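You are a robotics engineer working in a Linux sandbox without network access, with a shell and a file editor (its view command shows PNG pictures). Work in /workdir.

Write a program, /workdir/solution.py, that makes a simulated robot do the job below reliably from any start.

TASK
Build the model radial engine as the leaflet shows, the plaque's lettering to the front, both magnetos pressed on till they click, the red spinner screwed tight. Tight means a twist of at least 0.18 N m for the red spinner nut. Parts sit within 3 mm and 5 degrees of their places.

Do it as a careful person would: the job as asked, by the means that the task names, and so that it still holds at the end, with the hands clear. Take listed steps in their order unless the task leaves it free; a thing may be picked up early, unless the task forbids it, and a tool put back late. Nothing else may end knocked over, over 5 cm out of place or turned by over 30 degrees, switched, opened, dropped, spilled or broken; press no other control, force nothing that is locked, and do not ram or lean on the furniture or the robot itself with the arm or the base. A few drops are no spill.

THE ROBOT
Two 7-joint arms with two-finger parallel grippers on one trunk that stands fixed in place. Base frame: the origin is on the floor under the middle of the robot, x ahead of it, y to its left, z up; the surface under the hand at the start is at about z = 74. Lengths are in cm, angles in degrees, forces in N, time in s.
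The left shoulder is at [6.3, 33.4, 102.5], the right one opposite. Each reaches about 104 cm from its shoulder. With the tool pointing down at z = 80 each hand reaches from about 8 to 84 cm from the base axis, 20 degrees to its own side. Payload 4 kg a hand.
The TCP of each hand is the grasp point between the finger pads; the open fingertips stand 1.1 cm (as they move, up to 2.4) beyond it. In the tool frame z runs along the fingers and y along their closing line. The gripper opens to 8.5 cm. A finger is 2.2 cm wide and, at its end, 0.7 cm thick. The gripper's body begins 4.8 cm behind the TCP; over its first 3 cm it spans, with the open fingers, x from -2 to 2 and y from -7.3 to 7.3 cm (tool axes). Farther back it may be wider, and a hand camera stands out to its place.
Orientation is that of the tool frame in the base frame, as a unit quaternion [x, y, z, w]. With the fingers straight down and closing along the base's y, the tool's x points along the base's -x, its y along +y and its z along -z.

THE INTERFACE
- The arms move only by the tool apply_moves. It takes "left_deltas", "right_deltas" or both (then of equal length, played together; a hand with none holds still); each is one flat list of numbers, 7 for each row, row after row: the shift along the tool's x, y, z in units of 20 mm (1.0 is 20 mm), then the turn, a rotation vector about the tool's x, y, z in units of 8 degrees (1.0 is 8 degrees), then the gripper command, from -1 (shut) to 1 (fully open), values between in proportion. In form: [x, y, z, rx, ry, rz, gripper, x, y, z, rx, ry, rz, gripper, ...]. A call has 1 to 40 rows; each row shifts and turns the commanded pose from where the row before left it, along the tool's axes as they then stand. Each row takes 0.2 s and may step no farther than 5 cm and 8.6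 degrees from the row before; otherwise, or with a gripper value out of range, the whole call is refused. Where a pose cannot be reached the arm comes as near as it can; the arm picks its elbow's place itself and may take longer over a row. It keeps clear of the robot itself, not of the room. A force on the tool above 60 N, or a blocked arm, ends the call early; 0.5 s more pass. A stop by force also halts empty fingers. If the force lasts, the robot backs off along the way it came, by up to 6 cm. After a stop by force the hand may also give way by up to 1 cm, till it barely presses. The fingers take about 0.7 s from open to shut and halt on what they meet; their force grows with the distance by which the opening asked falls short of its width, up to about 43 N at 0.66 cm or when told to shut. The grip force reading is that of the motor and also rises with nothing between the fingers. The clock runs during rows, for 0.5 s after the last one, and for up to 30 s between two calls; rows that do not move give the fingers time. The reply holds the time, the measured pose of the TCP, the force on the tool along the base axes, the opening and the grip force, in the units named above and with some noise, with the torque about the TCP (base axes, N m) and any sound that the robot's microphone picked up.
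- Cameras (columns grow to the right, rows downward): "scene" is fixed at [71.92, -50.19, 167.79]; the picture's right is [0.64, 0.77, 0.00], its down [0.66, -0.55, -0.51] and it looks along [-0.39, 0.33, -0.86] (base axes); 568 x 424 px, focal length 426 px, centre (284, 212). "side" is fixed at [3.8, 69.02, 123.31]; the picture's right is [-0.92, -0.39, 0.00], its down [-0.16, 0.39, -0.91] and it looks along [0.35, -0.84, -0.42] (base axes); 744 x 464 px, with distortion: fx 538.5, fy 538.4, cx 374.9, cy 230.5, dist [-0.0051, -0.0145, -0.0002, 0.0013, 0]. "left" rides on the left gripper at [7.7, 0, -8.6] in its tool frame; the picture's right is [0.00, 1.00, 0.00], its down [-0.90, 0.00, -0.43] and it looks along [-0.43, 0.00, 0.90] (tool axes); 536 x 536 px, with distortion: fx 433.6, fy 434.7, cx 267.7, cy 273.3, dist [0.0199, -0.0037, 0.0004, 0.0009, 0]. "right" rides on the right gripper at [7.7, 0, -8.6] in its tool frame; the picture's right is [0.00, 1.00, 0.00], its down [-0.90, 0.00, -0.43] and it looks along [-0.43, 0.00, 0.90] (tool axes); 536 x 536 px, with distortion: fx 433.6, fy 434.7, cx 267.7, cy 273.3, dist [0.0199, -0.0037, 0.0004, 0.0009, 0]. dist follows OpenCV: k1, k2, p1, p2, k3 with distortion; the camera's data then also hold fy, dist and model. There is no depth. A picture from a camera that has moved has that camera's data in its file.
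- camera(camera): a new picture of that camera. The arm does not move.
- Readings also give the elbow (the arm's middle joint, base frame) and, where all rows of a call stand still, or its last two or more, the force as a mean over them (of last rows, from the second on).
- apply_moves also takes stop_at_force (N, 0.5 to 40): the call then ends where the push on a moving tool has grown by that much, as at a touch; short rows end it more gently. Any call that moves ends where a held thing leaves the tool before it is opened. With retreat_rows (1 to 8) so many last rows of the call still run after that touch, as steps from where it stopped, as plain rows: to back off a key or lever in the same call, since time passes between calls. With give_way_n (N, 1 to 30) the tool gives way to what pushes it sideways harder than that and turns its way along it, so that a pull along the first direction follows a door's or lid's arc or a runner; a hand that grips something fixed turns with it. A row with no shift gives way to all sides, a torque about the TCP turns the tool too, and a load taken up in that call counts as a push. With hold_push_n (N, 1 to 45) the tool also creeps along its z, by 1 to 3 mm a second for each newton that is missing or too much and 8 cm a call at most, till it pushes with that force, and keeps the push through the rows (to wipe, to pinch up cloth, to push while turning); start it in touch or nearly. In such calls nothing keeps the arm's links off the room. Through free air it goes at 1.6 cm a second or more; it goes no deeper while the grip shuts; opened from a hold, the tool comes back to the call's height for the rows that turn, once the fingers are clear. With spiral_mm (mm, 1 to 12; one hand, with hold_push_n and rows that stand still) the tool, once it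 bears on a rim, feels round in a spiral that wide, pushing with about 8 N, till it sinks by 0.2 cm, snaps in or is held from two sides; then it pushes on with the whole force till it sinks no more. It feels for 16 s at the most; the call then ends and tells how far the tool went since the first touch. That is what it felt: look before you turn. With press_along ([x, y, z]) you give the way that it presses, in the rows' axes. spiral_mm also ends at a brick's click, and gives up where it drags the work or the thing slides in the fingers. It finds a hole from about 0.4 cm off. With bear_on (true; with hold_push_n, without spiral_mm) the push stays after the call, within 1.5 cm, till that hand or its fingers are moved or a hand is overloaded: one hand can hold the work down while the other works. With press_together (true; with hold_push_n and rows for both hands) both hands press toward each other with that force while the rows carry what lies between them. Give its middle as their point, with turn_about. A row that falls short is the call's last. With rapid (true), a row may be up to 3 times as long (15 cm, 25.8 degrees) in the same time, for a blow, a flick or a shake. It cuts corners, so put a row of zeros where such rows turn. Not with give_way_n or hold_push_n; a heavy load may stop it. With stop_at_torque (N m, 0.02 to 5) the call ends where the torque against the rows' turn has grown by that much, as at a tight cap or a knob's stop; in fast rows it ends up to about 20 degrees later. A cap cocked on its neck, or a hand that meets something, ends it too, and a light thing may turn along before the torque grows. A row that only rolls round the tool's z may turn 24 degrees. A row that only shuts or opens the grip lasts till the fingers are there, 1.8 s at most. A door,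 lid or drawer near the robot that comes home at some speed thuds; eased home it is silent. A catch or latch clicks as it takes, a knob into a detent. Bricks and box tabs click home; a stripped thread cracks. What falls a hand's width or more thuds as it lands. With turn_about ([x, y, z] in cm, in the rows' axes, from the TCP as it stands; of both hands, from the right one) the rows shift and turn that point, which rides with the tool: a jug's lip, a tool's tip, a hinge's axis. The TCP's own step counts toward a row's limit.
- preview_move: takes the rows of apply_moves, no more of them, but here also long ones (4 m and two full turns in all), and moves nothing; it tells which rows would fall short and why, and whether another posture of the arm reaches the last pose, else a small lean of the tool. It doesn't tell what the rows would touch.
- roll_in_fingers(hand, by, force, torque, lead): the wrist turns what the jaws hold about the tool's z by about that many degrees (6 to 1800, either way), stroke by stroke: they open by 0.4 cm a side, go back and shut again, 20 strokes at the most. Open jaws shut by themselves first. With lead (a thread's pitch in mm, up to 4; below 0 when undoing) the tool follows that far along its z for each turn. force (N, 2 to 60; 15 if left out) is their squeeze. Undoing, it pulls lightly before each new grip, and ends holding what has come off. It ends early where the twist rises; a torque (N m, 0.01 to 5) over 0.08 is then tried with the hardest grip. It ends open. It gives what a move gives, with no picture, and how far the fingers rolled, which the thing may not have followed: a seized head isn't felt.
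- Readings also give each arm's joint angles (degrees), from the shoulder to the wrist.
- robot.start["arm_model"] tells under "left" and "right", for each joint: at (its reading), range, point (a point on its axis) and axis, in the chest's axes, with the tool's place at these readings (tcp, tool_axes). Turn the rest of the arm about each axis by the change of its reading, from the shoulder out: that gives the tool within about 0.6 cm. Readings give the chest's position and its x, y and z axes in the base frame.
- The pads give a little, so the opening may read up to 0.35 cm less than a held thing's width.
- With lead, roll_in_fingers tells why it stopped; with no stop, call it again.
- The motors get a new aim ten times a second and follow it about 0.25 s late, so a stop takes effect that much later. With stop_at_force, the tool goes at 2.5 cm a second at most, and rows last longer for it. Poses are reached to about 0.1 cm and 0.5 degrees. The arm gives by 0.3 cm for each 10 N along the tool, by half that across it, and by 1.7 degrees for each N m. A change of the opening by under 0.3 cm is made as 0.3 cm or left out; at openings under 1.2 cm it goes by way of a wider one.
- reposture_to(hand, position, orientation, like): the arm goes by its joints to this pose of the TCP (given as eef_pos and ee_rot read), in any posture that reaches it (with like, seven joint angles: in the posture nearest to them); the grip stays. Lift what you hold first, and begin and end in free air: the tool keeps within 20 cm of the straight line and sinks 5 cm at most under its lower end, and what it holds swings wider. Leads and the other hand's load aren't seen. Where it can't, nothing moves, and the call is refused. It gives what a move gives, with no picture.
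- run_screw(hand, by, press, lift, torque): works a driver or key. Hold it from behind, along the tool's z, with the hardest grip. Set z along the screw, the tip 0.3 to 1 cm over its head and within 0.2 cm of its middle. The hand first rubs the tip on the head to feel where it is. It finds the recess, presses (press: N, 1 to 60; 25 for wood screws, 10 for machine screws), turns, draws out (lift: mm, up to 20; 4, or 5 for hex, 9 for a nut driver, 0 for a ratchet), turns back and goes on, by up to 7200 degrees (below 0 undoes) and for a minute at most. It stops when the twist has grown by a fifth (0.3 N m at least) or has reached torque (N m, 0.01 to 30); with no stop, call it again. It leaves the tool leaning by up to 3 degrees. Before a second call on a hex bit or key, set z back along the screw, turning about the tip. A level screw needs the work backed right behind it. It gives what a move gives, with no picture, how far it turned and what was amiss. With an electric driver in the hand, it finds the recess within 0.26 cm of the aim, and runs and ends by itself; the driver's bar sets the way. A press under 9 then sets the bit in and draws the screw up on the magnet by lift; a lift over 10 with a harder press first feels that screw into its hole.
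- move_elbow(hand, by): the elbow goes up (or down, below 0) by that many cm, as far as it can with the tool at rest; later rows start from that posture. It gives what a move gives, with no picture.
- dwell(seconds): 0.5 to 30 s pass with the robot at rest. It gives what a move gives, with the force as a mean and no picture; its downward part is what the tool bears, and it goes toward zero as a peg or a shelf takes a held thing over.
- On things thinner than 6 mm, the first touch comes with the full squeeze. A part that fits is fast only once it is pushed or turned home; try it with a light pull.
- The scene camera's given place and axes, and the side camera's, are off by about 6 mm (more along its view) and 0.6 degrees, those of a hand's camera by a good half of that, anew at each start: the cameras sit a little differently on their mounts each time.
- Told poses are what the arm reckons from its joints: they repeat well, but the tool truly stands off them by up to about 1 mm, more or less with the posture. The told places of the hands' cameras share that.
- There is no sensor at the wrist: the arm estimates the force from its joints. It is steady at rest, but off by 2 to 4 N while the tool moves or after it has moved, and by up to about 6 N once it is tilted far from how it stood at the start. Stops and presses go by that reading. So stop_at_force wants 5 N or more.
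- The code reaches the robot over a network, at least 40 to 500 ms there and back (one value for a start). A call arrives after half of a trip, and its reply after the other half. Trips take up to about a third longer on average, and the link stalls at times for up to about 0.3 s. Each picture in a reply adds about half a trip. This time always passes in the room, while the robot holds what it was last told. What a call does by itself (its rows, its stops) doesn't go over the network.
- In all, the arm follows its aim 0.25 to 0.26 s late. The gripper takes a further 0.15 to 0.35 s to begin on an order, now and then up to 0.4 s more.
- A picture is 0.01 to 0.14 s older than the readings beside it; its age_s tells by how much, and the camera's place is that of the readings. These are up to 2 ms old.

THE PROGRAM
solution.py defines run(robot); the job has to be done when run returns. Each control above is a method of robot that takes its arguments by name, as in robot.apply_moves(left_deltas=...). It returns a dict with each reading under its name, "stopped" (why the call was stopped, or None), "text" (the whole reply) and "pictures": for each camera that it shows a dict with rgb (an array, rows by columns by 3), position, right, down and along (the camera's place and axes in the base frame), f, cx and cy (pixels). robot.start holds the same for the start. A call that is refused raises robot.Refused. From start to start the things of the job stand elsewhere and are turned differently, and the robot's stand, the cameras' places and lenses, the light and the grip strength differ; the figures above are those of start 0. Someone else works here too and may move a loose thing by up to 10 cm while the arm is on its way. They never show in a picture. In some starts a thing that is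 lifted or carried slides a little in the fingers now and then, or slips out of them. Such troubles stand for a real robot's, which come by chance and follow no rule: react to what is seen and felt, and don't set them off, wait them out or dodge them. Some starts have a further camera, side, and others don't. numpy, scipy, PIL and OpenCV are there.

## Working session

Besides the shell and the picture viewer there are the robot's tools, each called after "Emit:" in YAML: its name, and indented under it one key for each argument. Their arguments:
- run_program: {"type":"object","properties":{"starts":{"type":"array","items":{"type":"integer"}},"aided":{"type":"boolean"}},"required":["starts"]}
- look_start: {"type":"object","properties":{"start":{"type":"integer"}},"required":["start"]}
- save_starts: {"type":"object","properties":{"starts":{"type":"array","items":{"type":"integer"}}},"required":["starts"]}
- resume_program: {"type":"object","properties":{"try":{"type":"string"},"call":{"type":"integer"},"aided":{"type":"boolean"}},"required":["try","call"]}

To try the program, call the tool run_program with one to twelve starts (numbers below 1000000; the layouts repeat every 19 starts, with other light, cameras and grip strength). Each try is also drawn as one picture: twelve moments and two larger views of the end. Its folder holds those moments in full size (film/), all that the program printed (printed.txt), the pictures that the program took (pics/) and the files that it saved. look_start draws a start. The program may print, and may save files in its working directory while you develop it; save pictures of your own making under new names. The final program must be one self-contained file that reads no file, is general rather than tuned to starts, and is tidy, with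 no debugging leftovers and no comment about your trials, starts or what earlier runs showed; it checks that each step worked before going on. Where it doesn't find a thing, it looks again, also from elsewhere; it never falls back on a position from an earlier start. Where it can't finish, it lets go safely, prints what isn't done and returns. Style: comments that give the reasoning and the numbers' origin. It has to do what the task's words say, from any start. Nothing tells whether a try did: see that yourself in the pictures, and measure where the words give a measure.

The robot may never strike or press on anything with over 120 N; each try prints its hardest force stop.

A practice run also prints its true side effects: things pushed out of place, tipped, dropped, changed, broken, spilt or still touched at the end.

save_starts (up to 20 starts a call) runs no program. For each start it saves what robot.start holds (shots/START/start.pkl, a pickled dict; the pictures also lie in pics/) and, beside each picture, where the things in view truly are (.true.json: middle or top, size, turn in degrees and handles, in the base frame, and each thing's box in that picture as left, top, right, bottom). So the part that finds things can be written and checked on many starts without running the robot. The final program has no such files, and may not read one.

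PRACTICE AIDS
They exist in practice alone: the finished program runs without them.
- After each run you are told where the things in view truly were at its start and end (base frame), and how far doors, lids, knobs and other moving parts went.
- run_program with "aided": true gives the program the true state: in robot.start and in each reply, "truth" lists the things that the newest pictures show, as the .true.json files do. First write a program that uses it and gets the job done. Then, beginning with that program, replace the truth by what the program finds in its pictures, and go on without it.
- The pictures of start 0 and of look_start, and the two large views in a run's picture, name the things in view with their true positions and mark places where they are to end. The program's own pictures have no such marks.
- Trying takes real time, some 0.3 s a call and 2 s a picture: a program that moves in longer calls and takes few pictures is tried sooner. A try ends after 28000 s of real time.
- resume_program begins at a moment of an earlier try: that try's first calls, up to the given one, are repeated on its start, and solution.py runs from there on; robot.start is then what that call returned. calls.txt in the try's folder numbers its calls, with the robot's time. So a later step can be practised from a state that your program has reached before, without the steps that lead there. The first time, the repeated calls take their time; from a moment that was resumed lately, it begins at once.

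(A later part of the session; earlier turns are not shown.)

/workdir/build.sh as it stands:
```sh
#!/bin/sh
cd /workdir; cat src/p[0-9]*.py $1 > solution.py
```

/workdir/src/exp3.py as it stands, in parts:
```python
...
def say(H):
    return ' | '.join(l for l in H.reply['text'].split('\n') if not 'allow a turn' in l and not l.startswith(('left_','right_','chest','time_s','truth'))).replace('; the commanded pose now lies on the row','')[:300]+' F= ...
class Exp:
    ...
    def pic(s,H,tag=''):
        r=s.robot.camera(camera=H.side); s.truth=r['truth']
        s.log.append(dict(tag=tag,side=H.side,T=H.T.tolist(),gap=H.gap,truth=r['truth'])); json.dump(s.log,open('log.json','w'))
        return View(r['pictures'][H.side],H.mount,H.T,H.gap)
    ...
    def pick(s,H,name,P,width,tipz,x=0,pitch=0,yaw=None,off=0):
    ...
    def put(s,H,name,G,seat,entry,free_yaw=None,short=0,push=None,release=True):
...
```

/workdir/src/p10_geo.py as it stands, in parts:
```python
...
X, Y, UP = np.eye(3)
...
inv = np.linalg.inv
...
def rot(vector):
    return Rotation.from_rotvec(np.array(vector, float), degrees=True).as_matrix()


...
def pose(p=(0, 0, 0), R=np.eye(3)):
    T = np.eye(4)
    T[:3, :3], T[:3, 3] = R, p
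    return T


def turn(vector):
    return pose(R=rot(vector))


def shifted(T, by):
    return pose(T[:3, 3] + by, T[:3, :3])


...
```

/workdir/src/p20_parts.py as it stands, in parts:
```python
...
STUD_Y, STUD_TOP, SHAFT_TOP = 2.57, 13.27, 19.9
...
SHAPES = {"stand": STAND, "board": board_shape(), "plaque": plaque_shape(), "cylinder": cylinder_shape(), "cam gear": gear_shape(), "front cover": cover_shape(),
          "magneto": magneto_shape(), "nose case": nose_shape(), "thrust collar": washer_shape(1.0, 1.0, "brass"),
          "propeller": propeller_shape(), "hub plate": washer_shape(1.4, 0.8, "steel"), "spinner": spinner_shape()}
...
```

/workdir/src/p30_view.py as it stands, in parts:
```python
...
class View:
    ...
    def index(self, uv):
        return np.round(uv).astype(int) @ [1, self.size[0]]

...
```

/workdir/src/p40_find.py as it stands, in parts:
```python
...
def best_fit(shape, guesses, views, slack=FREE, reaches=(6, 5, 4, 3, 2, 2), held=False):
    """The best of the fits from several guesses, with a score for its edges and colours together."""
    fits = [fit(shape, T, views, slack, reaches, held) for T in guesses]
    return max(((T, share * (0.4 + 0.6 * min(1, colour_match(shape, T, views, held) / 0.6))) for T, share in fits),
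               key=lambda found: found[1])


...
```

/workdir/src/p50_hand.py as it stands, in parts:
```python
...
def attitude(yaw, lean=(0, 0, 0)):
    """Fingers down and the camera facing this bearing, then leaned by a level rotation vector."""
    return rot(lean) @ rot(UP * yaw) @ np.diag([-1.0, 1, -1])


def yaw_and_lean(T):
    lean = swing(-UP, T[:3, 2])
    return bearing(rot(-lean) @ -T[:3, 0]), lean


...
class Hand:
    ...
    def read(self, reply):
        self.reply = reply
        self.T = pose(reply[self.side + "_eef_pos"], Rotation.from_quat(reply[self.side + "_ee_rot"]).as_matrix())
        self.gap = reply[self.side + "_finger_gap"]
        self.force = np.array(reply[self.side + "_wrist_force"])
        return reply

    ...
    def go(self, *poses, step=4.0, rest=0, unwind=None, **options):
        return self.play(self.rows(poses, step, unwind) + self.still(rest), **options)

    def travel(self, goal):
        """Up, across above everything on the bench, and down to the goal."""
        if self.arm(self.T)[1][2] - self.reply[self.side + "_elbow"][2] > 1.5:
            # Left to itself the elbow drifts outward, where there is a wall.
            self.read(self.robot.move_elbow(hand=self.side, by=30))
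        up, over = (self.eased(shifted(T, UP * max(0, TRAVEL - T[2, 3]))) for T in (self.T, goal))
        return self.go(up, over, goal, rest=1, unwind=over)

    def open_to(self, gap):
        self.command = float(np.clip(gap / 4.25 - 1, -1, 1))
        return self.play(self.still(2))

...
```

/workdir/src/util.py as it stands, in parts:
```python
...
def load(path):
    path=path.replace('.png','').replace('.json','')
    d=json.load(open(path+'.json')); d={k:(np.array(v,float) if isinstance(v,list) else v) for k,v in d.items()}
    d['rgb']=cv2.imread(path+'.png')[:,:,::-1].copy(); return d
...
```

```bash
cd /workdir; cat src/dev.py; cat src/util.py; echo ------; cat /tmp/f.py; echo -----; cat /tmp/show.py
```

```text
import glob,json,sys,time,pickle,os
sys.path.insert(0,'/workdir/src')
from util import load,sheet,tri,onz
for _f in sorted(glob.glob('/workdir/src/p[0-9]*.py')): exec(compile(open(_f).read(),_f,'exec'))
from scipy.optimize import least_squares
np.set_printoptions(precision=3,suppress=True,linewidth=170)
def draw(view,shape,T,zoom=4,half=None,dots=True):
    rows=shape.contours(apply(inv(T),view.camera[:3,3])); _,uv,_,n,w=view.trace(rows,T)
    c=(uv.min(0)+uv.max(0))/2; h=half or int(np.ptp(uv,axis=0).max()/2+12)
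    if zoom>20: zoom=zoom/(2*h)
    M=np.array([[zoom,0,(h-c[0])*zoom],[0,zoom,(h-c[1])*zoom]],float); S=int(round(2*h*zoom))
    im=cv2.warpAffine(view.rgb,M,(S,S),flags=cv2.INTER_CUBIC)
    if dots:
      for p,ww in zip(uv@M[:,:2].T+M[:,2],w):
        if ww>0: cv2.circle(im,tuple((p*8).round().astype(int)),5,(0,255,0),-1,cv2.LINE_8,3)
    return im
def ortho(view,T,xs,ys,res=.02):
    x=np.arange(*xs,res); y=np.arange(*ys,res)[::-1]
    P=np.stack([*np.meshgrid(x,y),np.zeros((len(y),len(x)))],-1)
    uv=view.project(apply(T,P))[0].astype(np.float32)
    return cv2.remap(view.rgb,uv[...,0],uv[...,1],cv2.INTER_CUBIC)
def ticks(im,xs,ys,res,step=.5):
    im=im.copy()
    for x in np.arange(np.ceil(xs[0]/step)*step,xs[1],step):
        for y in np.arange(np.ceil(ys[0]/step)*step,ys[1],step):
            p=(int(round((x-xs[0])/res)),int(round(im.shape[0]-1-(y-ys[0])/res)))
            cv2.circle(im,p,2 if abs(x)+abs(y)<1e-6 else 1,(255,0,0) if abs(x-round(x))+abs(y-round(y))<1e-6 else (0,255,0),-1)
    return im
def loadrun(d):
    L=json.load(open(d+'/log.json')); F=[f for f in sorted(glob.glob(d+'/pics/*.png'),key=lambda f:int(f.split('/')[-1].split('_')[0])) if '/000_' not in f]
    M={'left':Mount(),'right':Mount()}
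    for l,f in zip(L,F): l['view']=View(load(f),M[l['side']],np.array(l['T']),l['gap']); l['file']=f
    return L,M
def tune(build,par,free,items,rounds=4,slack=FREE,calibrate=False,reaches=(3,2,2)):
    """items: list of [T,views]; joint GN on shape params with poses (and mounts) marginalised"""
    for it in range(rounds):
        sh=build(**par); dS=[build(**{**par,k:par[k]+1e-4}) for k in free]
        H=np.eye(len(free))*20; g=np.zeros(len(free)); sc=[]
        for item in items:
            item[0],s=fit(sh,item[0],item[1],slack,reaches,calibrate=calibrate); sc.append(s); T=item[0]
            Js,os_,ws=[],[],[]
            for v in item[1]:
                eye=apply(inv(T),v.camera[:3,3]); rows=sh.outlines(eye); vis=(rows[:,6]>0)&sh.unhidden(rows[:,:3],eye); rows=rows[vis]
                P,uv,local,n,w=v.trace(rows,T); o,worth=v.nearest_edges(uv,n,reaches[0] if it<rounds-2 else 2)
                ic=np.c_[n,-(n*local[:,:2]/local[:,2:]).sum(1)]*v.focal[0]/local[:,2:]; iw=ic@v.camera[:3,:3].T
                Jp=np.stack([(np.clip((d[vis,:3]-rows[:,:3])/1e-4,-3,3)@T[:3,:3].T*iw).sum(1) if len(d)==len(vis) else 0*o for d in (d.outlines(eye) for d in dS)],1)
                Js.append(np.c_[Jp,iw,np.radians(np.cross(P-T[:3,3],iw)),-ic,-np.radians(np.cross(local,ic))]); os_.append(o); ws.append(w*worth/(1+(o/(2 if it<rounds-2 else 1))**2)**2)
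            J=np.concatenate(Js);o=np.concatenate(os_);w=np.concatenate(ws);k=len(free)
            A=(J.T*w)@J+np.diag(np.r_[np.zeros(k),np.array([*slack,*((.35,)*6 if calibrate else (1e-5,)*6)],float)**-2]); b=(J.T*w)@o
            H+=A[:k,:k]-A[:k,k:]@np.linalg.solve(A[k:,k:],A[k:,:k]); g+=b[:k]-A[:k,k:]@np.linalg.solve(A[k:,k:],b[k:])
        d=np.linalg.solve(H,g)
        for k_,x in zip(free,d): par[k_]=round(float(par[k_]+x),3)
    print(np.round(sc,2),par)
    return par
NAMES={'engine cylinder':'cylinder','brass plaque':'plaque','wooden propeller':'propeller'}
def truepose(t):
    n=NAMES.get(t['name'],t['name']); c=np.array(t['centre'],float)
    if n=='engine stand': return n,pose([*(c-2.4*flat(t['yaw']-90))[:2],74],rot(UP*(t['yaw']-90)))
    if n=='cylinder': return n,pose(c,rot(UP*t['yaw']))@pose([-2.98,0,-.15])
    return n,pose([*c[:2],t['foot_top_z'][0]],rot(UP*(t['yaw']-90)))
def calibrated(d):
    L,M=loadrun(d); S={}
    for side in M:
        ls=[l for l in L if l['tag']=='stand' and l['side']==side]
        if not ls: continue
        S[side]=fit(STAND,truepose(ls[-1]['truth'][0])[1],[l['view'] for l in ls],(1,1,.03,.001,.001,5),(14,12,10,8,8,6,6,5,4,3,3,2,2),calibrate=True)
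        sv=[l['view'] for l in L if l['tag']=='survey' and l['side']==side]
        if sv: M[side].white=bench_colour(sv)
    return L,M,S
DATA=sorted(glob.glob('/workdir/runs/00[67]_*'))

os.system('rm -f /workdir/v/a.png')
def d6(A,B):
    D=inv(A)@B; return np.r_[D[:3,3],rotvec(D)]
import inspect,re
def params(f): return {k:p.default for k,p in inspect.signature(f).parameters.items() if p.default is not inspect._empty}
def freeze(f,par):
    p='/workdir/src/p20_parts.py'; s=open(p).read()
    s=re.sub(r'def %s\(.*\):'%f.__name__,'def %s(%s):'%(f.__name__,', '.join('%s=%s'%kv for kv in par.items())),s); open(p,'w').write(s)
import numpy as np, cv2, json, glob, pickle
def load(path):
    path=path.replace('.png','').replace('.json','')
    d=json.load(open(path+'.json')); d={k:(np.array(v,float) if isinstance(v,list) else v) for k,v in d.items()}
    d['rgb']=cv2.imread(path+'.png')[:,:,::-1].copy(); return d
def K(p): return np.array([[p['f'],0,p['cx']],[0,p.get('fy',p['f']),p['cy']],[0,0,1.]])
def Rc(p): return np.c_[p['right'],p['down'],p['along']]
def ray(p,uv):
    uv=np.array(uv,float).reshape(-1,1,2)
    n=cv2.undistortPoints(uv,K(p),np.array(p.get('dist',np.zeros(5)),float)).reshape(-1,2)
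    return np.c_[n,np.ones(len(n))]@Rc(p).T
def onz(p,uv,z):
    r=ray(p,uv); return p['position']+r*((z-p['position'][2])/r[:,2:3])
def proj(p,X):
    X=np.array(X,float).reshape(-1,3); c=(X-p['position'])@Rc(p)
    return cv2.projectPoints(c,np.zeros(3),np.zeros(3),K(p),np.array(p.get('dist',np.zeros(5)),float))[0].reshape(-1,2)
def tri(obs):
    A=np.zeros((3,3));b=np.zeros(3)
    for p,uv in obs:
        r=ray(p,uv)[0]; r/=np.linalg.norm(r); M=np.eye(3)-np.outer(r,r); A+=M; b+=M@p['position']
    return np.linalg.solve(A,b)
def sheet(ims,n,path,scale=1,labels=None):
    ims=[cv2.resize(i,None,fx=scale,fy=scale,interpolation=cv2.INTER_CUBIC if scale>1 else cv2.INTER_AREA) if scale!=1 else i.copy() for i in ims]
    h=max(i.shape[0] for i in ims); w=max(i.shape[1] for i in ims)
    out=np.zeros((h*((len(ims)+n-1)//n),w*n,3),np.uint8)
    for k,i in enumerate(ims):
        if i.ndim==2: i=np.dstack([i]*3)
        i=np.ascontiguousarray(i)
        if labels is not None: cv2.putText(i,str(labels[k]),(3,14),0,.45,(255,255,0),1)
        out[k//n*h:k//n*h+i.shape[0],k%n*w:k%n*w+i.shape[1]]=i
    cv2.imwrite(path,out[:,:,::-1])
------
exec(open('/workdir/src/dev.py').read())
cal=pickle.load(open('/tmp/cal.pkl','rb'))
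for d in [DATA[int(a)] for a in sys.argv[1:]]:
    L,M=loadrun(d); t0=time.time()
    for s in M: M[s].white=cal[d][s][1]
    V=[l['view'] for l in L if l['tag']=='survey']; truth=L[-1]['truth']; o=[d[-2:]]
    xs=np.arange(8,60,.25); P=grid(xs,np.arange(-45,45.),[74]).reshape(len(xs),-1,3); a=[]
    for v in V: uv=v.project(P)[0]; a.append(np.where(v.shows(uv),sample(v.colour('black'),uv),np.nan))
    prof=np.nanmean(np.concatenate(a,1),1); front=xs[np.nanargmin(prof[4:]-prof[:-4])+2]; o.append(str(front))
    for s in M:
        r=search('stand',[v for v in V if v.mount is M[s]],lambda p:p[...,0]>front+1,-1); o.append('stand %s %s'%(d6(cal[d][s][2][0],r[0][0])[[0,1,5]].round(1),[round(float(x[1]),2) for x in r]))
    for s in M: M[s].error=cal[d][s][0]
    S=cal[d]['right'][2][0]
    B=search('board',V,lambda p:1,-1); o.append('board %s'%[(round(float(x[1]),2),round(float(x[0][2,3]),2)) for x in B]); B=[b[0] for b in B[:2]]
    known=[(STAND,S)]; res=[]
    bd=lambda p:np.min([SHAPES['board'].distance(apply(inv(b),p)*[1,1,0]+UP*.45) for b in B],0)
    def allowed(p): return (bd(p)<9)&(p[...,0]>front+.5)&(np.min([sh.distance(apply(inv(T),p)) for sh,T in known],0)>.7)
    def grounds(p): return [BENCH]*int(np.min([np.max(np.abs(apply(inv(b),p)[:2])-[15,13]) for b in B])>-3.5)+[BENCH+BOARD]*int(bd(p)<2)
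    def hidden(v,p): return not STAND.unhidden(apply(inv(S),p[None]+UP),apply(inv(S),v.camera[:3,3]))[0]
    for n in list(CLUES)[2:]:
        c={'cylinder':7,'magneto':2}.get(n,1); t1=time.time(); r=search(n,V,allowed,c,grounds,hidden); sh=SHAPES[n]
        tc=[t['centre'] for t in truth if NAMES.get(t['name'],t['name'])==n]; mid=(sh.hull.min(0)+sh.hull.max(0))/2
        o.append(n.split()[0]+'(%ds) '%(time.time()-t1)+' '.join('%.2f%s'%(sc,'*' if tc and norm(apply(T,mid)-tc,axis=1).min()<.45 else '') for T,sc in r[:c+1]))
        known+=[(sh,T) for T,sc in r[:c]]; res+=[(n,T,sc) for T,sc in r[:c]]
    pickle.dump((S,B,res),open('/tmp/found_%s.pkl'%d[-2:],'wb'))
    print('; '.join(o),int(time.time()-t0),flush=True)
-----
exec(open('/workdir/src/dev.py').read())
cal=pickle.load(open('/tmp/cal.pkl','rb')); ims=[]; lab=[]; lim=float(sys.argv[1])
for d in [DATA[int(a)] for a in sys.argv[2:]]:
    L,M=loadrun(d)
    for s in M: M[s].error=cal[d][s][0]
    V=[l['view'] for l in L if l['tag']=='survey']; S,B,res=pickle.load(open('/tmp/found_%s.pkl'%d[-2:],'rb'))
    for n,T,sc in res:
        sh=SHAPES[n]; c=apply(T,(sh.hull.min(0)+sh.hull.max(0))/2); tc=[t['centre'] for t in L[-1]['truth'] if NAMES.get(t['name'],t['name'])==n]
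        if sc<lim or (tc and n!='magneto' and norm(c-tc,axis=1).min()>.45):
            v=min([v for v in V if v.shows(v.project(c)[0],25)],key=lambda v:norm(v.camera[:3,3]-c)); ims.append(draw(v,sh,T,250)); lab.append('%s %s %.2f'%(d[-2:],n,sc))
sheet(ims,6,'/workdir/v/a.png',labels=lab)
```

```bash
cd /workdir; cat src/exp1.py; echo -------; cat src/exp3.py; ls runs/012_start38; ls shots/0; cat shots/0/pics/*scene*.true.json | head -60
```

```text
import json,pickle
np.set_printoptions(precision=2,suppress=True,linewidth=170)
NAMES={'engine cylinder':'cylinder','brass plaque':'plaque','wooden propeller':'propeller'}
def truepose(t):
    n=NAMES.get(t['name'],t['name']); c=np.array(t['centre'],float)
    if n=='engine stand': return n,pose([*(c-2.4*flat(t['yaw']-90))[:2],74],rot(UP*(t['yaw']-90)))
    if n=='cylinder': return n,pose(c,rot(UP*t['yaw']))@pose([-2.98,0,-.1])
    return n,pose([*c[:2],t['foot_top_z'][0]],rot(UP*(t['yaw']-90)))
def d6(A,B):
    D=inv(A)@B; return np.r_[D[:3,3],rotvec(D)]
def say(H):
    return ' | '.join(l for l in H.reply['text'].split('\n') if not l.startswith(('left_','right_','chest','time_s','truth')))[:420]+' F=%s'%H.force
class Exp:
    def __init__(s,robot):
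        s.robot=robot; s.L=Hand(robot,'left'); s.R=Hand(robot,'right'); s.truth=robot.start.get('truth'); s.S={}; s.log=[]
    def pic(s,H,tag=''):
        r=s.robot.camera(camera=H.side); s.truth=r['truth']
        s.log.append(dict(tag=tag,side=H.side,T=H.T.tolist(),gap=H.gap,truth=r['truth'])); json.dump(s.log,open('log.json','w'))
        return View(r['pictures'][H.side],H.mount,H.T,H.gap)
    def park(s,H): H.travel(pose([36,40*H.sign,106],attitude(60*H.sign)))
    def calib(s,H):
        V=[]
        for dy,sl,d,off in ((30,30,25,4),(130,15,24,-4),(215,0,23,4),(300,25,25,-4)):
            c=truepose(s.truth[0])[1][:3,3]+UP*11; yaw=bearing(c-H.shoulder)+H.sign*dy
            H.travel(H.eased(viewpoint(c+off*flat(yaw+90),d,yaw,sl))); V.append(s.pic(H,'stand'))
        s.S[H],sc=fit(STAND,truepose(s.truth[0])[1],V,(1,1,.03,.001,.001,5),(14,12,10,8,8,6,6,5,4,3,3,2,2),calibrate=True); print('calib',sc)
    def pick(s,H,name,P,width,tipz,x=0,pitch=0,yaw=None):
        sh=SHAPES[name]
        def tool(P): 
            y=bearing(P[:3,0])+180 if yaw is None else yaw
            return pose(apply(P,[x,0,tipz]),attitude(y))@turn(Y*pitch)@pose([0,0,-fingertip(width)])
        c=apply(P,sh.hull.mean(0)); B=H.eased(viewpoint(c,18,yaw_and_lean(tool(P))[0])); A=H.eased(B@pose([-5,2.5,-2]))
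        H.command=1.; H.travel(A); V=[s.pic(H,name)]; H.go(B,rest=1); V.append(s.pic(H,name))
        P2,sc=fit(sh,P,V,(1,1,.1,.001,.001,10),(8,6,5,4,3,2,2)); print('==',name,'fit',d6(P,P2),round(sc,2)); P=P2
        T=tool(P); H.open_to(width+1.0)
        H.go(T@pose([0,0,-4]),rest=1); H.go(T@pose([0,0,-3]),rest=1); st=H.go(T,step=.5,rest=1,stop_at_force=8); print('at grip',st,d6(T,H.T))
        H.command=-1.; H.play(H.still(4)); print('gap',H.gap,H.reply[H.side+'_grasp_force'],say(H))
        G=inv(H.T)@P; H.go(shifted(H.T,UP*3),step=1); return G
    def put(s,H,name,G,seat,entry,free_yaw=None,short=0,push=None,release=True):
        sh=SHAPES[name]
        def tool(h):
            T=s.S[H]@shifted(seat,UP*h)
            if free_yaw is not None: T=turned(T,UP*wrap(free_yaw-yaw_and_lean(T@inv(G))[0]))
            return T@inv(G)
        H.travel(tool(entry+2)); v=s.pic(H,'over '+name)
        S2,sc=fit(STAND,s.S[H],[v],(1,1,.05,.001,.001,5),(8,6,4,3,2,2)); print('stand',d6(s.S[H],S2),round(sc,2)); s.S[H]=S2
        G2,sc=fit(sh,G,[v],(.15,.1,.05,1,2,2),(8,6,5,4,3,2,2),held=True); print('held',G[:3,3],G2[:3,3],rotvec(G2@inv(G)),round(sc,2)); G=G2
        H.go(tool(entry+1),rest=1); H.go(tool(entry+.3),rest=1); print('above',d6(tool(entry+.3),H.T),H.force)
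        st=H.go(tool(short-.3*(short==0)),step=.3,stop_at_force=7); print('down',d6(s.S[H]@seat,H.T@G)[:3],say(H))
        if (H.T@G)[2,3]-(s.S[H]@seat)[2,3]>short+.4:
            H.play(H.still(10),hold_push_n=8,spiral_mm=4); print('spiral',d6(s.S[H]@seat,H.T@G)[:3],say(H))
        if push: H.play(H.still(10),hold_push_n=push); print('push',d6(s.S[H]@seat,H.T@G)[:3],say(H))
        s.pic(H,'seated '+name)
        if release:
            H.open_to(H.gap+1); print('open',say(H)); H.go(shifted(H.T,UP*(entry+3)),step=1.5,rest=1); v=s.pic(H,'after '+name)
def run(robot):
    e=Exp(robot); L,R=e.L,e.R; T0=[truepose(t)[1] for t in e.truth]
    e.park(R); e.calib(L)
    G=e.pick(L,'plaque',T0[8],.3,1.3,yaw=bearing(T0[8][:3,0])-90); e.put(L,'plaque',G,pose([GROOVE_X,0,DECK]),.9)
    for i,k,x in ((7,4,4.0),(5,5,3.2),(1,6,2.4)):
        G=e.pick(L,'cylinder',T0[i],2.5,-.85,x); e.put(L,'cylinder',G,turn(UP*SLOTS[k])@pose([SLOT_BACK+.1,0,SLOT_FLOOR+1.2]),2.6)
    e.park(L); e.calib(R); ya=-60
    G=e.pick(R,'cam gear',T0[9],3.78,.2,yaw=ya); e.put(R,'cam gear',G,pose(UP*CASE_TOP),SHAFT_TOP-CASE_TOP,ya)
    G=e.pick(R,'front cover',T0[10],2.94,2.0,yaw=bearing(T0[10][:3,0])+180); e.put(R,'front cover',G,pose(UP*CASE_TOP,rot(UP*180)),SHAFT_TOP-CASE_TOP)
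    e.park(R)
-------

import json,pickle
np.set_printoptions(precision=2,suppress=True,linewidth=170)
NAMES={'engine cylinder':'cylinder','brass plaque':'plaque','wooden propeller':'propeller'}
def truepose(t):
    n=NAMES.get(t['name'],t['name']); c=np.array(t['centre'],float)
    if n=='engine stand': return n,pose([*(c-2.4*flat(t['yaw']-90))[:2],74],rot(UP*(t['yaw']-90)))
    if n=='cylinder': return n,pose(c,rot(UP*t['yaw']))@pose([-2.98,0,-.1])
    return n,pose([*c[:2],t['foot_top_z'][0]],rot(UP*(t['yaw']-90)))
def d6(A,B):
    D=inv(A)@B; return np.r_[D[:3,3],rotvec(D)]
def say(H):
    return ' | '.join(l for l in H.reply['text'].split('\n') if not 'allow a turn' in l and not l.startswith(('left_','right_','chest','time_s','truth'))).replace('; the commanded pose now lies on the row','')[:300]+' F=%s'%H.force
class Exp:
    def __init__(s,robot):
        s.robot=robot; s.L=Hand(robot,'left'); s.R=Hand(robot,'right'); s.truth=robot.start.get('truth'); s.S={}; s.log=[]
    def pic(s,H,tag=''):
        r=s.robot.camera(camera=H.side); s.truth=r['truth']
        s.log.append(dict(tag=tag,side=H.side,T=H.T.tolist(),gap=H.gap,truth=r['truth'])); json.dump(s.log,open('log.json','w'))
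        return View(r['pictures'][H.side],H.mount,H.T,H.gap)
    def park(s,H): H.travel(pose([36,40*H.sign,106],attitude(60*H.sign)))
    def calib(s,H):
        V=[]
        for dy,sl,d,off in ((30,30,25,4),(130,15,24,-4),(215,0,23,4),(300,25,25,-4)):
            c=truepose(s.truth[0])[1][:3,3]+UP*11; yaw=bearing(c-H.shoulder)+H.sign*dy
            H.travel(H.eased(viewpoint(c+off*flat(yaw+90),d,yaw,sl))); V.append(s.pic(H,'stand'))
        s.S[H],sc=fit(STAND,truepose(s.truth[0])[1],V,(1,1,.03,.001,.001,5),(14,12,10,8,8,6,6,5,4,3,3,2,2),calibrate=True); print('calib',sc)
    def pick(s,H,name,P,width,tipz,x=0,pitch=0,yaw=None,off=0):
        sh=SHAPES[name]
        def tool(P): 
            y=bearing(P[:3,0])+180 if yaw is None else yaw
            return pose(apply(P,[x,0,tipz]),attitude(y))@turn(Y*pitch)@pose([off,0,-fingertip(width)])
        c=apply(P,sh.hull.mean(0)); B=H.eased(viewpoint(c,18,yaw_and_lean(tool(P))[0])); A=H.eased(B@pose([-5,2.5,-2]))
        H.command=1.; H.travel(A); V=[s.pic(H,name)]; H.go(B,rest=1); V.append(s.pic(H,name))
        P2,sc=fit(sh,P,V,(1,1,.1,.001,.001,10),(12,10,8,6,5,4,3,2,2)); print('==',name,'fit',d6(P,P2),round(sc,2)); P=P2
        T=tool(P); H.open_to(width+1.0)
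        H.go(shifted(T,UP*4),rest=1); H.go(shifted(T,UP*3),rest=1); st=H.go(T,step=.5,rest=1,stop_at_force=8)
        H.command=-1.; H.play(H.still(4)); print('gap',H.gap,H.reply[H.side+'_grasp_force'],say(H))
        G=inv(H.T)@P; H.go(shifted(H.T,UP*3),step=1); print('lift',H.gap,say(H)); return G
    def put(s,H,name,G,seat,entry,free_yaw=None,short=0,push=None,release=True):
        sh=SHAPES[name]
        def tool(h):
            T=s.S[H]@shifted(seat,UP*h)
            if free_yaw is not None: T=turned(T,UP*wrap(free_yaw-yaw_and_lean(T@inv(G))[0]))
            return T@inv(G)
        st=H.travel(tool(entry+2)); st and print('travel',st); v=s.pic(H,'over '+name)
        S2,sc=fit(STAND,s.S[H],[v],(1,1,.05,.001,.001,5),(8,6,4,3,2,2)); print('stand',d6(s.S[H],S2),round(sc,2)); s.S[H]=S2
        G2,sc=fit(sh,G,[v],(.15,.1,.05,1,2,2),(8,6,5,4,3,2,2),held=True); print('held',G[:3,3],G2[:3,3],rotvec(G2@inv(G)),round(sc,2)); G=G2
        H.go(tool(entry+1),rest=1); H.go(tool(entry+.3),rest=1)
        st=H.go(tool(short-.3*(short==0)),step=.3,stop_at_force=7); print('down',d6(s.S[H]@seat,H.T@G)[:3],say(H))
        if name not in ('spinner','magneto') and (H.T@G)[2,3]-(s.S[H]@seat)[2,3]>short+.4:
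            H.play(H.still(10),hold_push_n=8,spiral_mm=4); print('spiral',d6(s.S[H]@seat,H.T@G)[:3],say(H))
        if push: H.play(H.still(10),hold_push_n=push); print('push',d6(s.S[H]@seat,H.T@G)[:3],say(H))
        s.pic(H,'seated '+name)
        if release:
            H.open_to(H.gap+1); print('open',say(H)); H.go(shifted(H.T,UP*(entry+3)),step=1.5,rest=1); v=s.pic(H,'after '+name)
def run(robot):
    e=Exp(robot); L,R=e.L,e.R; T0=[truepose(t)[1] for t in e.truth]
    e.park(L); e.calib(R); ya=0; up=lambda z:pose(UP*z)
    G=e.pick(R,'cam gear',T0[9],3.78,.35,yaw=ya,pitch=27,off=.65); e.put(R,'cam gear',G,up(CASE_TOP),SHAFT_TOP-CASE_TOP,ya)
    G=e.pick(R,'front cover',T0[10],6.86,.75,yaw=bearing(T0[10][:3,0])+180,pitch=27,off=.45); e.put(R,'front cover',G,pose(UP*CASE_TOP,rot(UP*180)),SHAFT_TOP-CASE_TOP)
    for P,y in ((T0[15],STUD_Y),(pose([36.5,-34.2,74.9]),-STUD_Y)):
        G=e.pick(R,'magneto',P,1.8,.8,yaw=-70); e.put(R,'magneto',G,pose([0,y,12.37]),.9,-72,push=(12 if y>0 else 26))
    G=e.pick(R,'nose case',T0[11],3.,.3,yaw=ya,pitch=15,off=.4); e.put(R,'nose case',G,up(13.34),SHAFT_TOP-13.34,ya)
    G=e.pick(R,'thrust collar',T0[12],2.,.35,yaw=ya,pitch=25,off=.65); e.put(R,'thrust collar',G,up(15.54),SHAFT_TOP-15.54,ya)
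    G=e.pick(R,'propeller',T0[13],2.8,.2,yaw=bearing(T0[13][:3,0])+90); e.put(R,'propeller',G,up(16.54)@turn(UP*180),SHAFT_TOP-16.54)
    G=e.pick(R,'hub plate',T0[14],2.8,.2,yaw=ya); e.put(R,'hub plate',G,up(17.94),SHAFT_TOP-17.94,ya)
    G=e.pick(R,'spinner',pose([26.6,-43.7,74.9]),2.8,.3,yaw=-30-180,pitch=6); e.put(R,'spinner',G,up(18.74),SHAFT_TOP-18.74,-200,release=False)
    print(e.S[R],G); pickle.dump((e.S[R],G,R.mount.error),open('state.pkl','wb'))
calls.txt
film
film.png
log.json
pics
printed.txt
solution.py
state.pkl
pics
start.pkl
{"time_s": 0.0, "things": [{"name": "engine stand", "centre": [37.4, -11.4, 83.9], "size": [13.0, 17.8, 19.9], "yaw": 109.0, "tilt": 0, "foot_top_z": [74.0, 93.9], "box": [271, 179, 358, 266]}, {"name": "engine cylinder", "centre": [29.0, 15.3, 76.3], "size": [6.0, 2.6, 2.7], "yaw": -19.0, "tilt": 0, "foot_top_z": [74.9, 77.6], "box": [358, 141, 375, 161]}, {"name": "engine cylinder", "centre": [25.9, 8.6, 76.2], "size": [6.0, 2.6, 2.7], "yaw": -30.0, "tilt": 4, "foot_top_z": [74.7, 77.8], "box": [334, 146, 348, 166]}, {"name": "engine cylinder", "centre": [26.8, 2.5, 76.2], "size": [6.0, 2.6, 2.7], "yaw": -4.0, "tilt": 3, "foot_top_z": [74.7, 77.8], "box": [317, 159, 337, 180]}, {"name": "engine cylinder", "centre": [38.0, 21.7, 76.3], "size": [6.0, 2.6, 2.7], "yaw": 2.0, "tilt": 0, "foot_top_z": [74.9, 77.6], "box": [394, 149, 418, 169]}, {"name": "engine cylinder", "centre": [44.3, 10.3, 76.3], "size": [6.0, 2.6, 2.7], "yaw": -81.0, "tilt": 0, "foot_top_z": [74.9, 77.6], "box": [385, 185, 405, 207]}, {"name": "engine cylinder", "centre": [40.8, 28.8, 75.3], "size": [6.0, 2.6, 2.7], "yaw": 4.0, "tilt": 90, "foot_top_z": [73.8, 76.7], "box": [417, 145, 442, 164]}, {"name": "engine cylinder", "centre": [38.8, 11.5, 76.3], "size": [6.0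, 2.6, 2.7], "yaw": 64.0, "tilt": 0, "foot_top_z": [74.9, 77.6], "box": [370, 173, 395, 189]}, {"name": "brass plaque", "centre": [47.5, 9.0, 76.2], "size": [5.6, 0.3, 2.7], "yaw": -88.0, "tilt": 0, "foot_top_z": [74.9, 77.6], "box": [392, 199, 409, 217]}, {"name": "cam gear", "centre": [45.0, -36.8, 75.6], "size": [3.8, 3.8, 1.4], "yaw": 178.0, "tilt": 0, "foot_top_z": [74.9, 76.3], "box": [243, 305, 261, 322]}, {"name": "front cover", "centre": [44.5, -28.8, 76.3], "size": [7.2, 7.0, 2.8], "yaw": -94.0, "tilt": 0, "foot_top_z": [74.9, 77.7], "box": [263, 274, 294, 306]}, {"name": "nose case", "centre": [43.4, -45.0, 76.0], "size": [3.0, 3.0, 2.2], "yaw": -94.0, "tilt": 0, "foot_top_z": [74.9, 77.1], "box": [211, 324, 225, 339]}, {"name": "thrust collar", "centre": [37.2, -39.1, 75.4], "size": [2.0, 2.0, 1.0], "yaw": -121.0, "tilt": 0, "foot_top_z": [74.9, 75.9], "box": [219, 289, 228, 299]}, {"name": "wooden propeller", "centre": [52.0, -36.8, 75.6], "size": [25.0, 2.8, 1.4], "yaw": -94.0, "tilt": 0, "foot_top_z": [74.9, 76.3], "box": [222, 304, 318, 374]}, {"name": "hub plate", "centre": [34.7, -45.1, 75.3], "size": [2.8, 2.8, 0.8], "yaw": -174.0, "tilt": 0, "foot_top_z": [74.9, 75.7], "box": [189, 296, 202, 309]}, {"name": "magneto", "centre": [36.2, -26.6, 76.0], "size": [1.9, 1.9, 2.3], "yaw": 73.0, "tilt": 0, "foot_top_z": [74.9, 77.2], "box": [260, 253, 268, 263]}]}
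```

View /workdir/start0/pics/000_scene.png

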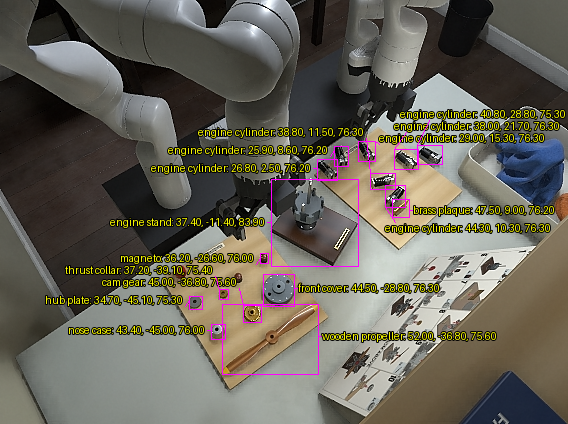

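```bash
cd /workdir; tail -32 runs/012_start38/calls.txt; tail -32 runs/012_start38/printed.txt | cut -c1-250; python3 -c "
import pickle,json
print(pickle.load(open('runs/012_start38/state.pkl','rb')))
L=json.load(open('runs/012_start38/log.json')); print([ (i,l['tag']) for i,l in enumerate(L)][-8:]); print(L[-1]['truth'][0],L[-1]['truth'][12])"
```

```text
167 380.8 s apply_moves
168 382.0 s apply_moves
169 384.4 s apply_moves
170 386.6 s apply_moves
171 388.1 s apply_moves
172 396.9 s apply_moves
173 399.7 s apply_moves
174 400.0 s camera
175 401.4 s apply_moves
176 402.6 s apply_moves
177 405.1 s apply_moves
178 405.5 s camera
179 407.4 s apply_moves
180 409.2 s apply_moves
181 409.5 s camera
182 416.8 s apply_moves
183 417.1 s camera
184 418.7 s apply_moves
185 419.0 s camera
186 421.1 s apply_moves
187 422.6 s apply_moves
188 423.7 s apply_moves
189 428.5 s apply_moves
190 430.6 s apply_moves
191 432.2 s apply_moves
192 436.2 s move_elbow
193 440.0 s apply_moves
194 440.3 s camera
195 441.7 s apply_moves
196 442.9 s apply_moves
197 444.9 s apply_moves
198 445.1 s camera
stand [-0.18 -0.05 -0.01 -0.    0.   -0.72] 0.54
held [-0.81  0.04  2.77] [-0.81  0.04  2.77] [0. 0. 0.] 0.0
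down [0.13 0.06 3.92] stopped in row 5 (right hand): the force on the tool changed by as much as was asked's line, as far along as the tool got F=[ 0.5  1.  -0.2]
spiral [0.   0.07 3.97] the right tool went since the first touch: [-0.13, -0.02, 0.06] F=[ 2.8 -3.   6.3]
open  F=[ 0.8  0.5 -0.9]
== propeller fit [-0.06 -0.05  0.14  0.   -0.    0.08] 0.65
gap 2.84 39.2  F=[1.3 0.4 0.8]
lift 2.84  F=[ 0.4  1.2 -0.2]
stand [ 0.    0.05  0.02  0.   -0.    0.03] 0.41
held [-0.02 -0.03  2.66] [-0.08  0.01  2.65] [-0.52 -0.9   0.04] 0.6
down [ 0.   -0.   -0.25]  F=[0.6 1.2 0. ]
open  F=[0.7 1.1 0.2]
== hub plate fit [-0.06 -0.02  0.12 -0.    0.   -1.87] 0.6
gap 2.8 39.0  F=[-0.6 -0.1  0.2]
lift 2.8  F=[ 1.2 -0.8  0.3]
stand [-0.05 -0.03 -0.   -0.    0.   -0.04] 0.45
held [ 0.06 -0.01  2.55] [ 0.01 -0.01  2.6 ] [0.04 1.66 0.  ] 0.65
down [ 0.06  0.03 -0.37]  F=[ 1.1 -0.5  0.2]
open  F=[ 0.8 -0.7  0.6]
== spinner fit [-0.02 -0.16  0.05  0.   -0.    4.13] 0.65
gap 0.0 31.3  F=[ 0.6 -0.2 -0.2]
lift 0.0  F=[ 1.1 -0.6 -1.6]
stand [ 0.11 -0.01 -0.03 -0.   -0.    0.04] 0.47
held [-0.4   0.08  6.52] [-0.5   0.07  6.52] [0.01 0.38 0.  ] 0.12
down [-0.02 -0.   -0.34]  F=[ 1.6  0.5 -0.8]
[[  0.95  -0.3   -0.    34.62]
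 [  0.3    0.95   0.   -12.31]
 [  0.    -0.     1.    74.06]
 [  0.     0.     0.     1.  ]] [[ 0.83 -0.56  0.07 -0.4 ]
 [-0.56 -0.83 -0.    0.08]
 [ 0.06 -0.04 -1.    6.52]
 [ 0.    0.    0.    1.  ]]
(array([[ 9.54136955e-01, -2.99370457e-01, -1.28279625e-06,
         3.46232410e+01],
       [ 2.99370457e-01,  9.54136955e-01,  2.35414305e-07,
        -1.23091260e+01],
       [ 1.15348722e-06, -6.08648787e-07,  1.00000000e+00,
         7.40648763e+01],
       [ 0.00000000e+00,  0.00000000e+00,  0.00000000e+00,
         1.00000000e+00]]), array([[ 8.25470926e-01, -5.60579293e-01,  6.59439592e-02,
        -4.04141293e-01],
       [-5.61739643e-01, -8.27313291e-01, -1.13667632e-03,
         7.73837147e-02],
       [ 5.51935112e-02, -3.61050428e-02, -9.97822681e-01,
         6.52295206e+00],
       [ 0.00000000e+00,  0.00000000e+00,  0.00000000e+00,
         1.00000000e+00]]), array([[ 9.99988760e-01, -8.08359632e-04, -4.67192990e-03,
        -2.10275482e-01],
       [ 8.20608104e-04,  9.99996230e-01,  2.62039380e-03,
         5.10064047e-01],
       [ 4.66979406e-03, -2.62419817e-03,  9.99985653e-01,
         3.24803699e-01],
       [ 0.00000000e+00,  0.00000000e+00,  0.00000000e+00,
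         1.00000000e+00]]))
[(40, 'hub plate'), (41, 'over hub plate'), (42, 'seated hub plate'), (43, 'after hub plate'), (44, 'spinner'), (45, 'spinner'), (46, 'over spinner'), (47, 'seated spinner')]
{'name': 'engine stand', 'centre': [36.8, -11.5, 83.9], 'size': [13.0, 17.8, 19.9], 'yaw': 108.0, 'tilt': 0, 'foot_top_z': [74.0, 93.9]} {'name': 'thrust collar', 'centre': [30.1, -42.9, 75.4], 'size': [2.0, 2.0, 1.0], 'yaw': -130.0, 'tilt': 0, 'foot_top_z': [74.9, 75.9]}
```

```bash
cd /workdir; python3 - <<'E'
s=open('src/exp3.py').read()
head=s[:s.index('def run(robot)')]
open('src/exph.py','w').write(head)
open('src/exp4.py','w').write(head+'''
def run(robot):
    e=Exp(robot); L,R=e.L,e.R; up=lambda z:pose(UP*z)
    e.S[R]=pose([34.623,-12.309,74.065],rot(UP*17.42)); R.mount.error=pose([-.2103,.510,.325],rot(np.degrees([-.00262,-.00467,.00081])))
    R.command=1.; R.go(shifted(R.T,UP*6))
    G=e.pick(R,'thrust collar',pose([30.1,-42.9,74.9]),2.,.25,yaw=0); e.put(R,'thrust collar',G,up(17.8),SHAFT_TOP-17.8,0)
    G=e.pick(R,'spinner',pose([26.6,-43.7,74.9]),2.8,.3,yaw=-27,pitch=8)
    T=pose([38,-37,75.05],attitude(-27))@turn(Y*8); P=pose([38,-37,75.05],(T@G)[:3,:3]); R.travel(shifted(P,UP*2)@inv(G)); R.go(P@inv(G),step=.3,stop_at_force=7); R.open_to(5); R.go(shifted(R.T,UP*4))
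    G=e.pick(R,'spinner',P,2.8,.3,yaw=0); e.put(R,'spinner',G,up(18.8),SHAFT_TOP-18.8,0,release=False)
    print(e.S[R],G,R.T)
''')
E
./build.sh src/exp4.py
```

```text
(no output)
```

Emit:
resume_program:
  try: "012_start38"
  call: 181
  aided: true

```text
start 38: the program ran to its end; ended at 529 s after 56 calls; force stops 0; side effects: engine spinner is still touched; picture: runs/013_start38/film.png
truly, at the start (base frame, cm): engine stand middle [37.4, -11.4, 83.9], turned 109.0 degrees; engine cylinder middle [29.0, 15.3, 76.3], turned -19.0 degrees; engine cylinder middle [25.9, 8.6, 76.2], turned -30.0 degrees; engine cylinder middle [26.8, 2.5, 76.2], turned -4.0 degrees; engine cylinder middle [38.0, 21.7, 76.3], turned 2.0 degrees; engine cylinder middle [44.3, 10.3, 76.3], turned -81.0 degrees; engine cylinder middle [40.8, 28.8, 75.3], turned 4.0 degrees; engine cylinder middle [38.8, 11.5, 76.3], turned 64.0 degrees; brass plaque middle [47.5, 9.0, 76.2], turned -88.0 degrees; cam gear middle [45.0, -36.8, 75.6], turned 178.0 degrees; front cover middle [44.5, -28.8, 76.3], turned -94.0 degrees; nose case middle [43.4, -45.0, 76.0], turned -94.0 degrees; thrust collar middle [37.2, -39.1, 75.4], turned -121.0 degrees; wooden propeller middle [52.0, -36.8, 75.6], turned -94.0 degrees; hub plate middle [34.7, -45.1, 75.3], turned -174.0 degrees; magneto middle [36.2, -26.6, 76.0], turned 73.0 degrees
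truly, at the end (base frame, cm): engine stand middle [36.8, -11.5, 83.9], turned 108.0 degrees; engine cylinder middle [29.0, 15.3, 76.3], turned -19.0 degrees; engine cylinder middle [25.9, 8.6, 76.2], turned -30.0 degrees; engine cylinder middle [26.8, 2.5, 76.2], turned -4.0 degrees; engine cylinder middle [38.0, 21.7, 76.3], turned 2.0 degrees; engine cylinder middle [44.3, 10.3, 76.3], turned -81.0 degrees; engine cylinder middle [40.8, 28.8, 75.3], turned 4.0 degrees; engine cylinder middle [38.8, 11.5, 76.3], turned 64.0 degrees; brass plaque middle [47.5, 9.0, 76.2], turned -88.0 degrees; cam gear middle [34.5, -12.3, 85.3], turned 171.0 degrees; front cover middle [34.5, -12.2, 86.0], turned -72.0 degrees; nose case middle [34.5, -12.3, 88.5], turned -102.0 degrees; thrust collar middle [34.5, -12.3, 92.3], turned -131.0 degrees; wooden propeller middle [34.5, -12.3, 90.3], turned -72.0 degrees; hub plate middle [34.5, -12.3, 91.4], turned -171.0 degrees; magneto middle [33.7, -9.8, 87.6], turned 70.0 degrees
== thrust collar fit [ 0.04 -0.02  0.13 -0.   -0.   -0.26] 0.6
gap 2.0 39.0  F=[-0.2  0.3 -1.6]
lift 2.0  F=[ 1.  -0.7  0.2]
stand [-0.06  0.03  0.04 -0.    0.   -0.04] 0.41
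held [ 0.07 -0.04  2.6 ] [ 0.08 -0.    2.6 ] [ 0.05 -0.79  0.  ] 0.52
down [-0.    0.    0.06] stopped in row 9 (right hand): the force on the tool changed by as much as was asked's line, as far along as the tool got F=[0.5 0.1 0.9]
open  F=[0.8 0.2 0.2]
== spinner fit [-0.07 -0.1   0.07 -0.    0.   -1.54] 0.5
gap 2.8 38.9  F=[ 0.9 -0.4 -0.2]
lift 2.8  F=[ 1.7  0.  -1.3]
== spinner fit [ 0.04  0.06  0.02 -0.   -0.01  1.5 ] 0.49
gap 2.76 38.8  F=[1.7 1.6 0.7]
lift 2.76  F=[ 0.2  0.  -0.7]
stand [-0.01 -0.   -0.01 -0.    0.    0.  ] 0.38
held [ 0.02 -0.07  2.71] [ 0.03 -0.01  2.7 ] [-0.07  0.04  0.01] 0.44
down [-0.02  0.04  0.82] stopped in row 4 (right hand): the force on the tool changed by as much as was asked's line, as far along as the tool got F=[0.7 1.2 0.1]
[[  0.95  -0.3    0.    34.54]
 [  0.3    0.95   0.   -12.3 ]
 [ -0.    -0.     1.    74.09]
 [  0.     0.     0.     1.  ]] [[-1.   -0.   -0.    0.02]
 [-0.    1.    0.01 -0.07]
 [ 0.    0.01 -1.    2.71]
 [ 0.    0.    0.    1.  ]] [[ -1.    -0.     0.    34.54]
 [ -0.     1.     0.   -12.27]
 [ -0.     0.    -1.    96.41]
 [  0.     0.     0.     1.  ]]
```

```bash
cd /workdir; tail -3 runs/013_start38/calls.txt; cat src/exph.py > src/exp5.py; cat >> src/exp5.py <<'E'
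def run(robot):
    e=Exp(robot); L,R=e.L,e.R; up=lambda z:pose(UP*z)
    e.S[R]=S=pose([34.54,-12.30,74.065],rot(UP*17.42)); R.mount.error=pose([-.2103,.510,.325],rot(np.degrees([-.00262,-.00467,.00081])))
    R.command=-1.; P=S@up(19.62)
    for k in range(8):
        R.read(robot.roll_in_fingers(hand='right',by=360,force=15,lead=1.5,torque=.25)); v=e.pic(R,'r')
        P,sc=best_fit(SHAPES['spinner'],[P@up(-d) for d in (0,.15,.3,.5)],[v],(.02,.02,.5,.01,.01,.01))
        print(k,R.reply['time_s'],R.T[:3,3],yaw_and_lean(R.T)[0],R.gap,R.reply['right_moment'],(inv(S)@P)[:3,3],sc,say(R))
        if 'twist' in R.reply['text']: print(R.reply['text'],R.reply.keys())
E
./build.sh src/exp5.py
```

```text
235 526.5 s apply_moves
236 528.1 s apply_moves
237 528.5 s camera
```

Emit:
resume_program:
  try: "013_start38"
  call: 237
  aided: true

```text
start 38: the program ran to its end; ended at 747 s after 16 calls; force stops 0; side effects: none; picture: runs/014_start38/film.png
truly, at the start (base frame, cm): engine stand middle [37.4, -11.4, 83.9], turned 109.0 degrees; engine cylinder middle [29.0, 15.3, 76.3], turned -19.0 degrees; engine cylinder middle [25.9, 8.6, 76.2], turned -30.0 degrees; engine cylinder middle [26.8, 2.5, 76.2], turned -4.0 degrees; engine cylinder middle [38.0, 21.7, 76.3], turned 2.0 degrees; engine cylinder middle [44.3, 10.3, 76.3], turned -81.0 degrees; engine cylinder middle [40.8, 28.8, 75.3], turned 4.0 degrees; engine cylinder middle [38.8, 11.5, 76.3], turned 64.0 degrees; brass plaque middle [47.5, 9.0, 76.2], turned -88.0 degrees; cam gear middle [45.0, -36.8, 75.6], turned 178.0 degrees; front cover middle [44.5, -28.8, 76.3], turned -94.0 degrees; nose case middle [43.4, -45.0, 76.0], turned -94.0 degrees; thrust collar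 middle [37.2, -39.1, 75.4], turned -121.0 degrees; wooden propeller middle [52.0, -36.8, 75.6], turned -94.0 degrees; hub plate middle [34.7, -45.1, 75.3], turned -174.0 degrees; magneto middle [36.2, -26.6, 76.0], turned 73.0 degrees
truly, at the end (base frame, cm): engine stand middle [36.8, -11.5, 83.9], turned 108.0 degrees; engine cylinder middle [29.0, 15.3, 76.3], turned -19.0 degrees; engine cylinder middle [25.9, 8.6, 76.2], turned -30.0 degrees; engine cylinder middle [26.8, 2.5, 76.2], turned -4.0 degrees; engine cylinder middle [38.0, 21.7, 76.3], turned 2.0 degrees; engine cylinder middle [44.3, 10.3, 76.3], turned -81.0 degrees; engine cylinder middle [40.8, 28.8, 75.3], turned 4.0 degrees; engine cylinder middle [38.8, 11.5, 76.3], turned 64.0 degrees; brass plaque middle [47.5, 9.0, 76.2], turned -88.0 degrees; front cover middle [34.5, -12.2, 86.0], turned -72.0 degrees; nose case middle [34.5, -12.3, 88.5], turned -102.0 degrees; thrust collar middle [34.5, -12.2, 92.3], turned -131.0 degrees; wooden propeller middle [34.5, -12.3, 90.3], turned -72.0 degrees; hub plate middle [34.5, -12.3, 91.4], turned -171.0 degrees; magneto middle [33.7, -9.8, 87.6], turned 70.0 degrees; magneto middle [35.3, -14.7, 87.6], turned -97.0 degrees
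, 95.88]
right_ee_rot: [0.987, -0.156, -0.005, -0.025]
right_wrist_force: [0.9, 0.1, -0.5]
right_mean force: [0.87, 0.22, -0.5]
right_moment: [-0.05, 0.16, -0.05]
right_finger_gap: 4.16
right_grasp_force: 0.1
right_joint angles: [27.1, 11.1, -7.6, 111.7, -1.2, 55.7, -51.8]
right_elbow: [13.41, -29.8, 143.79]
chest position: [-0.0, -0.02, 102.5]
chest axes: [[1.0, 0.0, 0.0], [0.0, 1.0, 0.0], [0.0, 0.0, 1.0]]
fingers rolled: 2.0
strokes: 2
stopped: the twist at the wrist rose to the torque asked for dict_keys(['stopped', 'text', 'time_s', 'left_eef_pos', 'left_ee_rot', 'left_wrist_force', 'left_mean force', 'left_moment', 'left_finger_gap', 'left_grasp_force', 'left_joint angles', 'left_elbow', 'right_eef_pos', 'right_ee_rot', 'right_wrist_force', 'right_mean force', 'right_moment', 'right_finger_gap', 'right_grasp_force', 'right_joint angles', 'right_elbow', 'chest position', 'chest axes', 'fingers rolled', 'strokes', 'truth', 'pictures'])
7 746.0 [ 34.51 -12.34  95.89] 158.3241791075977 4.16 [-0.09, 0.31, -0.01] [-0.01  0.03 17.96] 0.5514809105369469 fingers rolled: 2.0 | strokes: 2 | stopped: the twist at the wrist rose to the torque asked for F=[1.9 0.4 0. ]
time_s: 746.0
left_eef_pos: [36.0, 39.98, 106.01]
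left_ee_rot: [-0.501, 0.866, -0.002, -0.001]
left_wrist_force: [1.5, 1.4, 0.6]
left_mean force: [1.54, 1.42, 0.57]
left_moment: [-0.23, 0.11, 0.08]
left_finger_gap: 8.53
left_grasp_force: 0.0
left_joint angles: [-24.4, 0.7, -10.9, 103.2, -0.1, 76.1, 133.4]
left_elbow: [6.2, 33.69, 144.59]
right_eef_pos: [34.51, -12.34, 95.89]
right_ee_rot: [0.982, -0.188, -0.006, -0.02]
right_wrist_force: [1.9, 0.4, 0.0]
right_mean force: [2.03, 0.47, -0.03]
right_moment: [-0.09, 0.31, -0.01]
right_finger_gap: 4.16
right_grasp_force: 0.1
right_joint angles: [27.9, 11.4, -7.1, 111.3, -0.8, 56.2, -56.0]
right_elbow: [13.5, -29.62, 143.71]
chest position: [-0.0, -0.02, 102.5]
chest axes: [[1.0, 0.0, 0.0], [0.0, 1.0, 0.0], [0.0, 0.0, 1.0]]
fingers rolled: 2.0
strokes: 2
stopped: the twist at the wrist rose to the torque asked for dict_keys(['stopped', 'text', 'time_s', 'left_eef_pos', 'left_ee_rot', 'left_wrist_force', 'left_mean force', 'left_moment', 'left_finger_gap', 'left_grasp_force', 'left_joint angles', 'left_elbow', 'right_eef_pos', 'right_ee_rot', 'right_wrist_force', 'right_mean force', 'right_moment', 'right_finger_gap', 'right_grasp_force', 'right_joint angles', 'right_elbow', 'chest position', 'chest axes', 'fingers rolled', 'strokes', 'truth', 'pictures'])
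```

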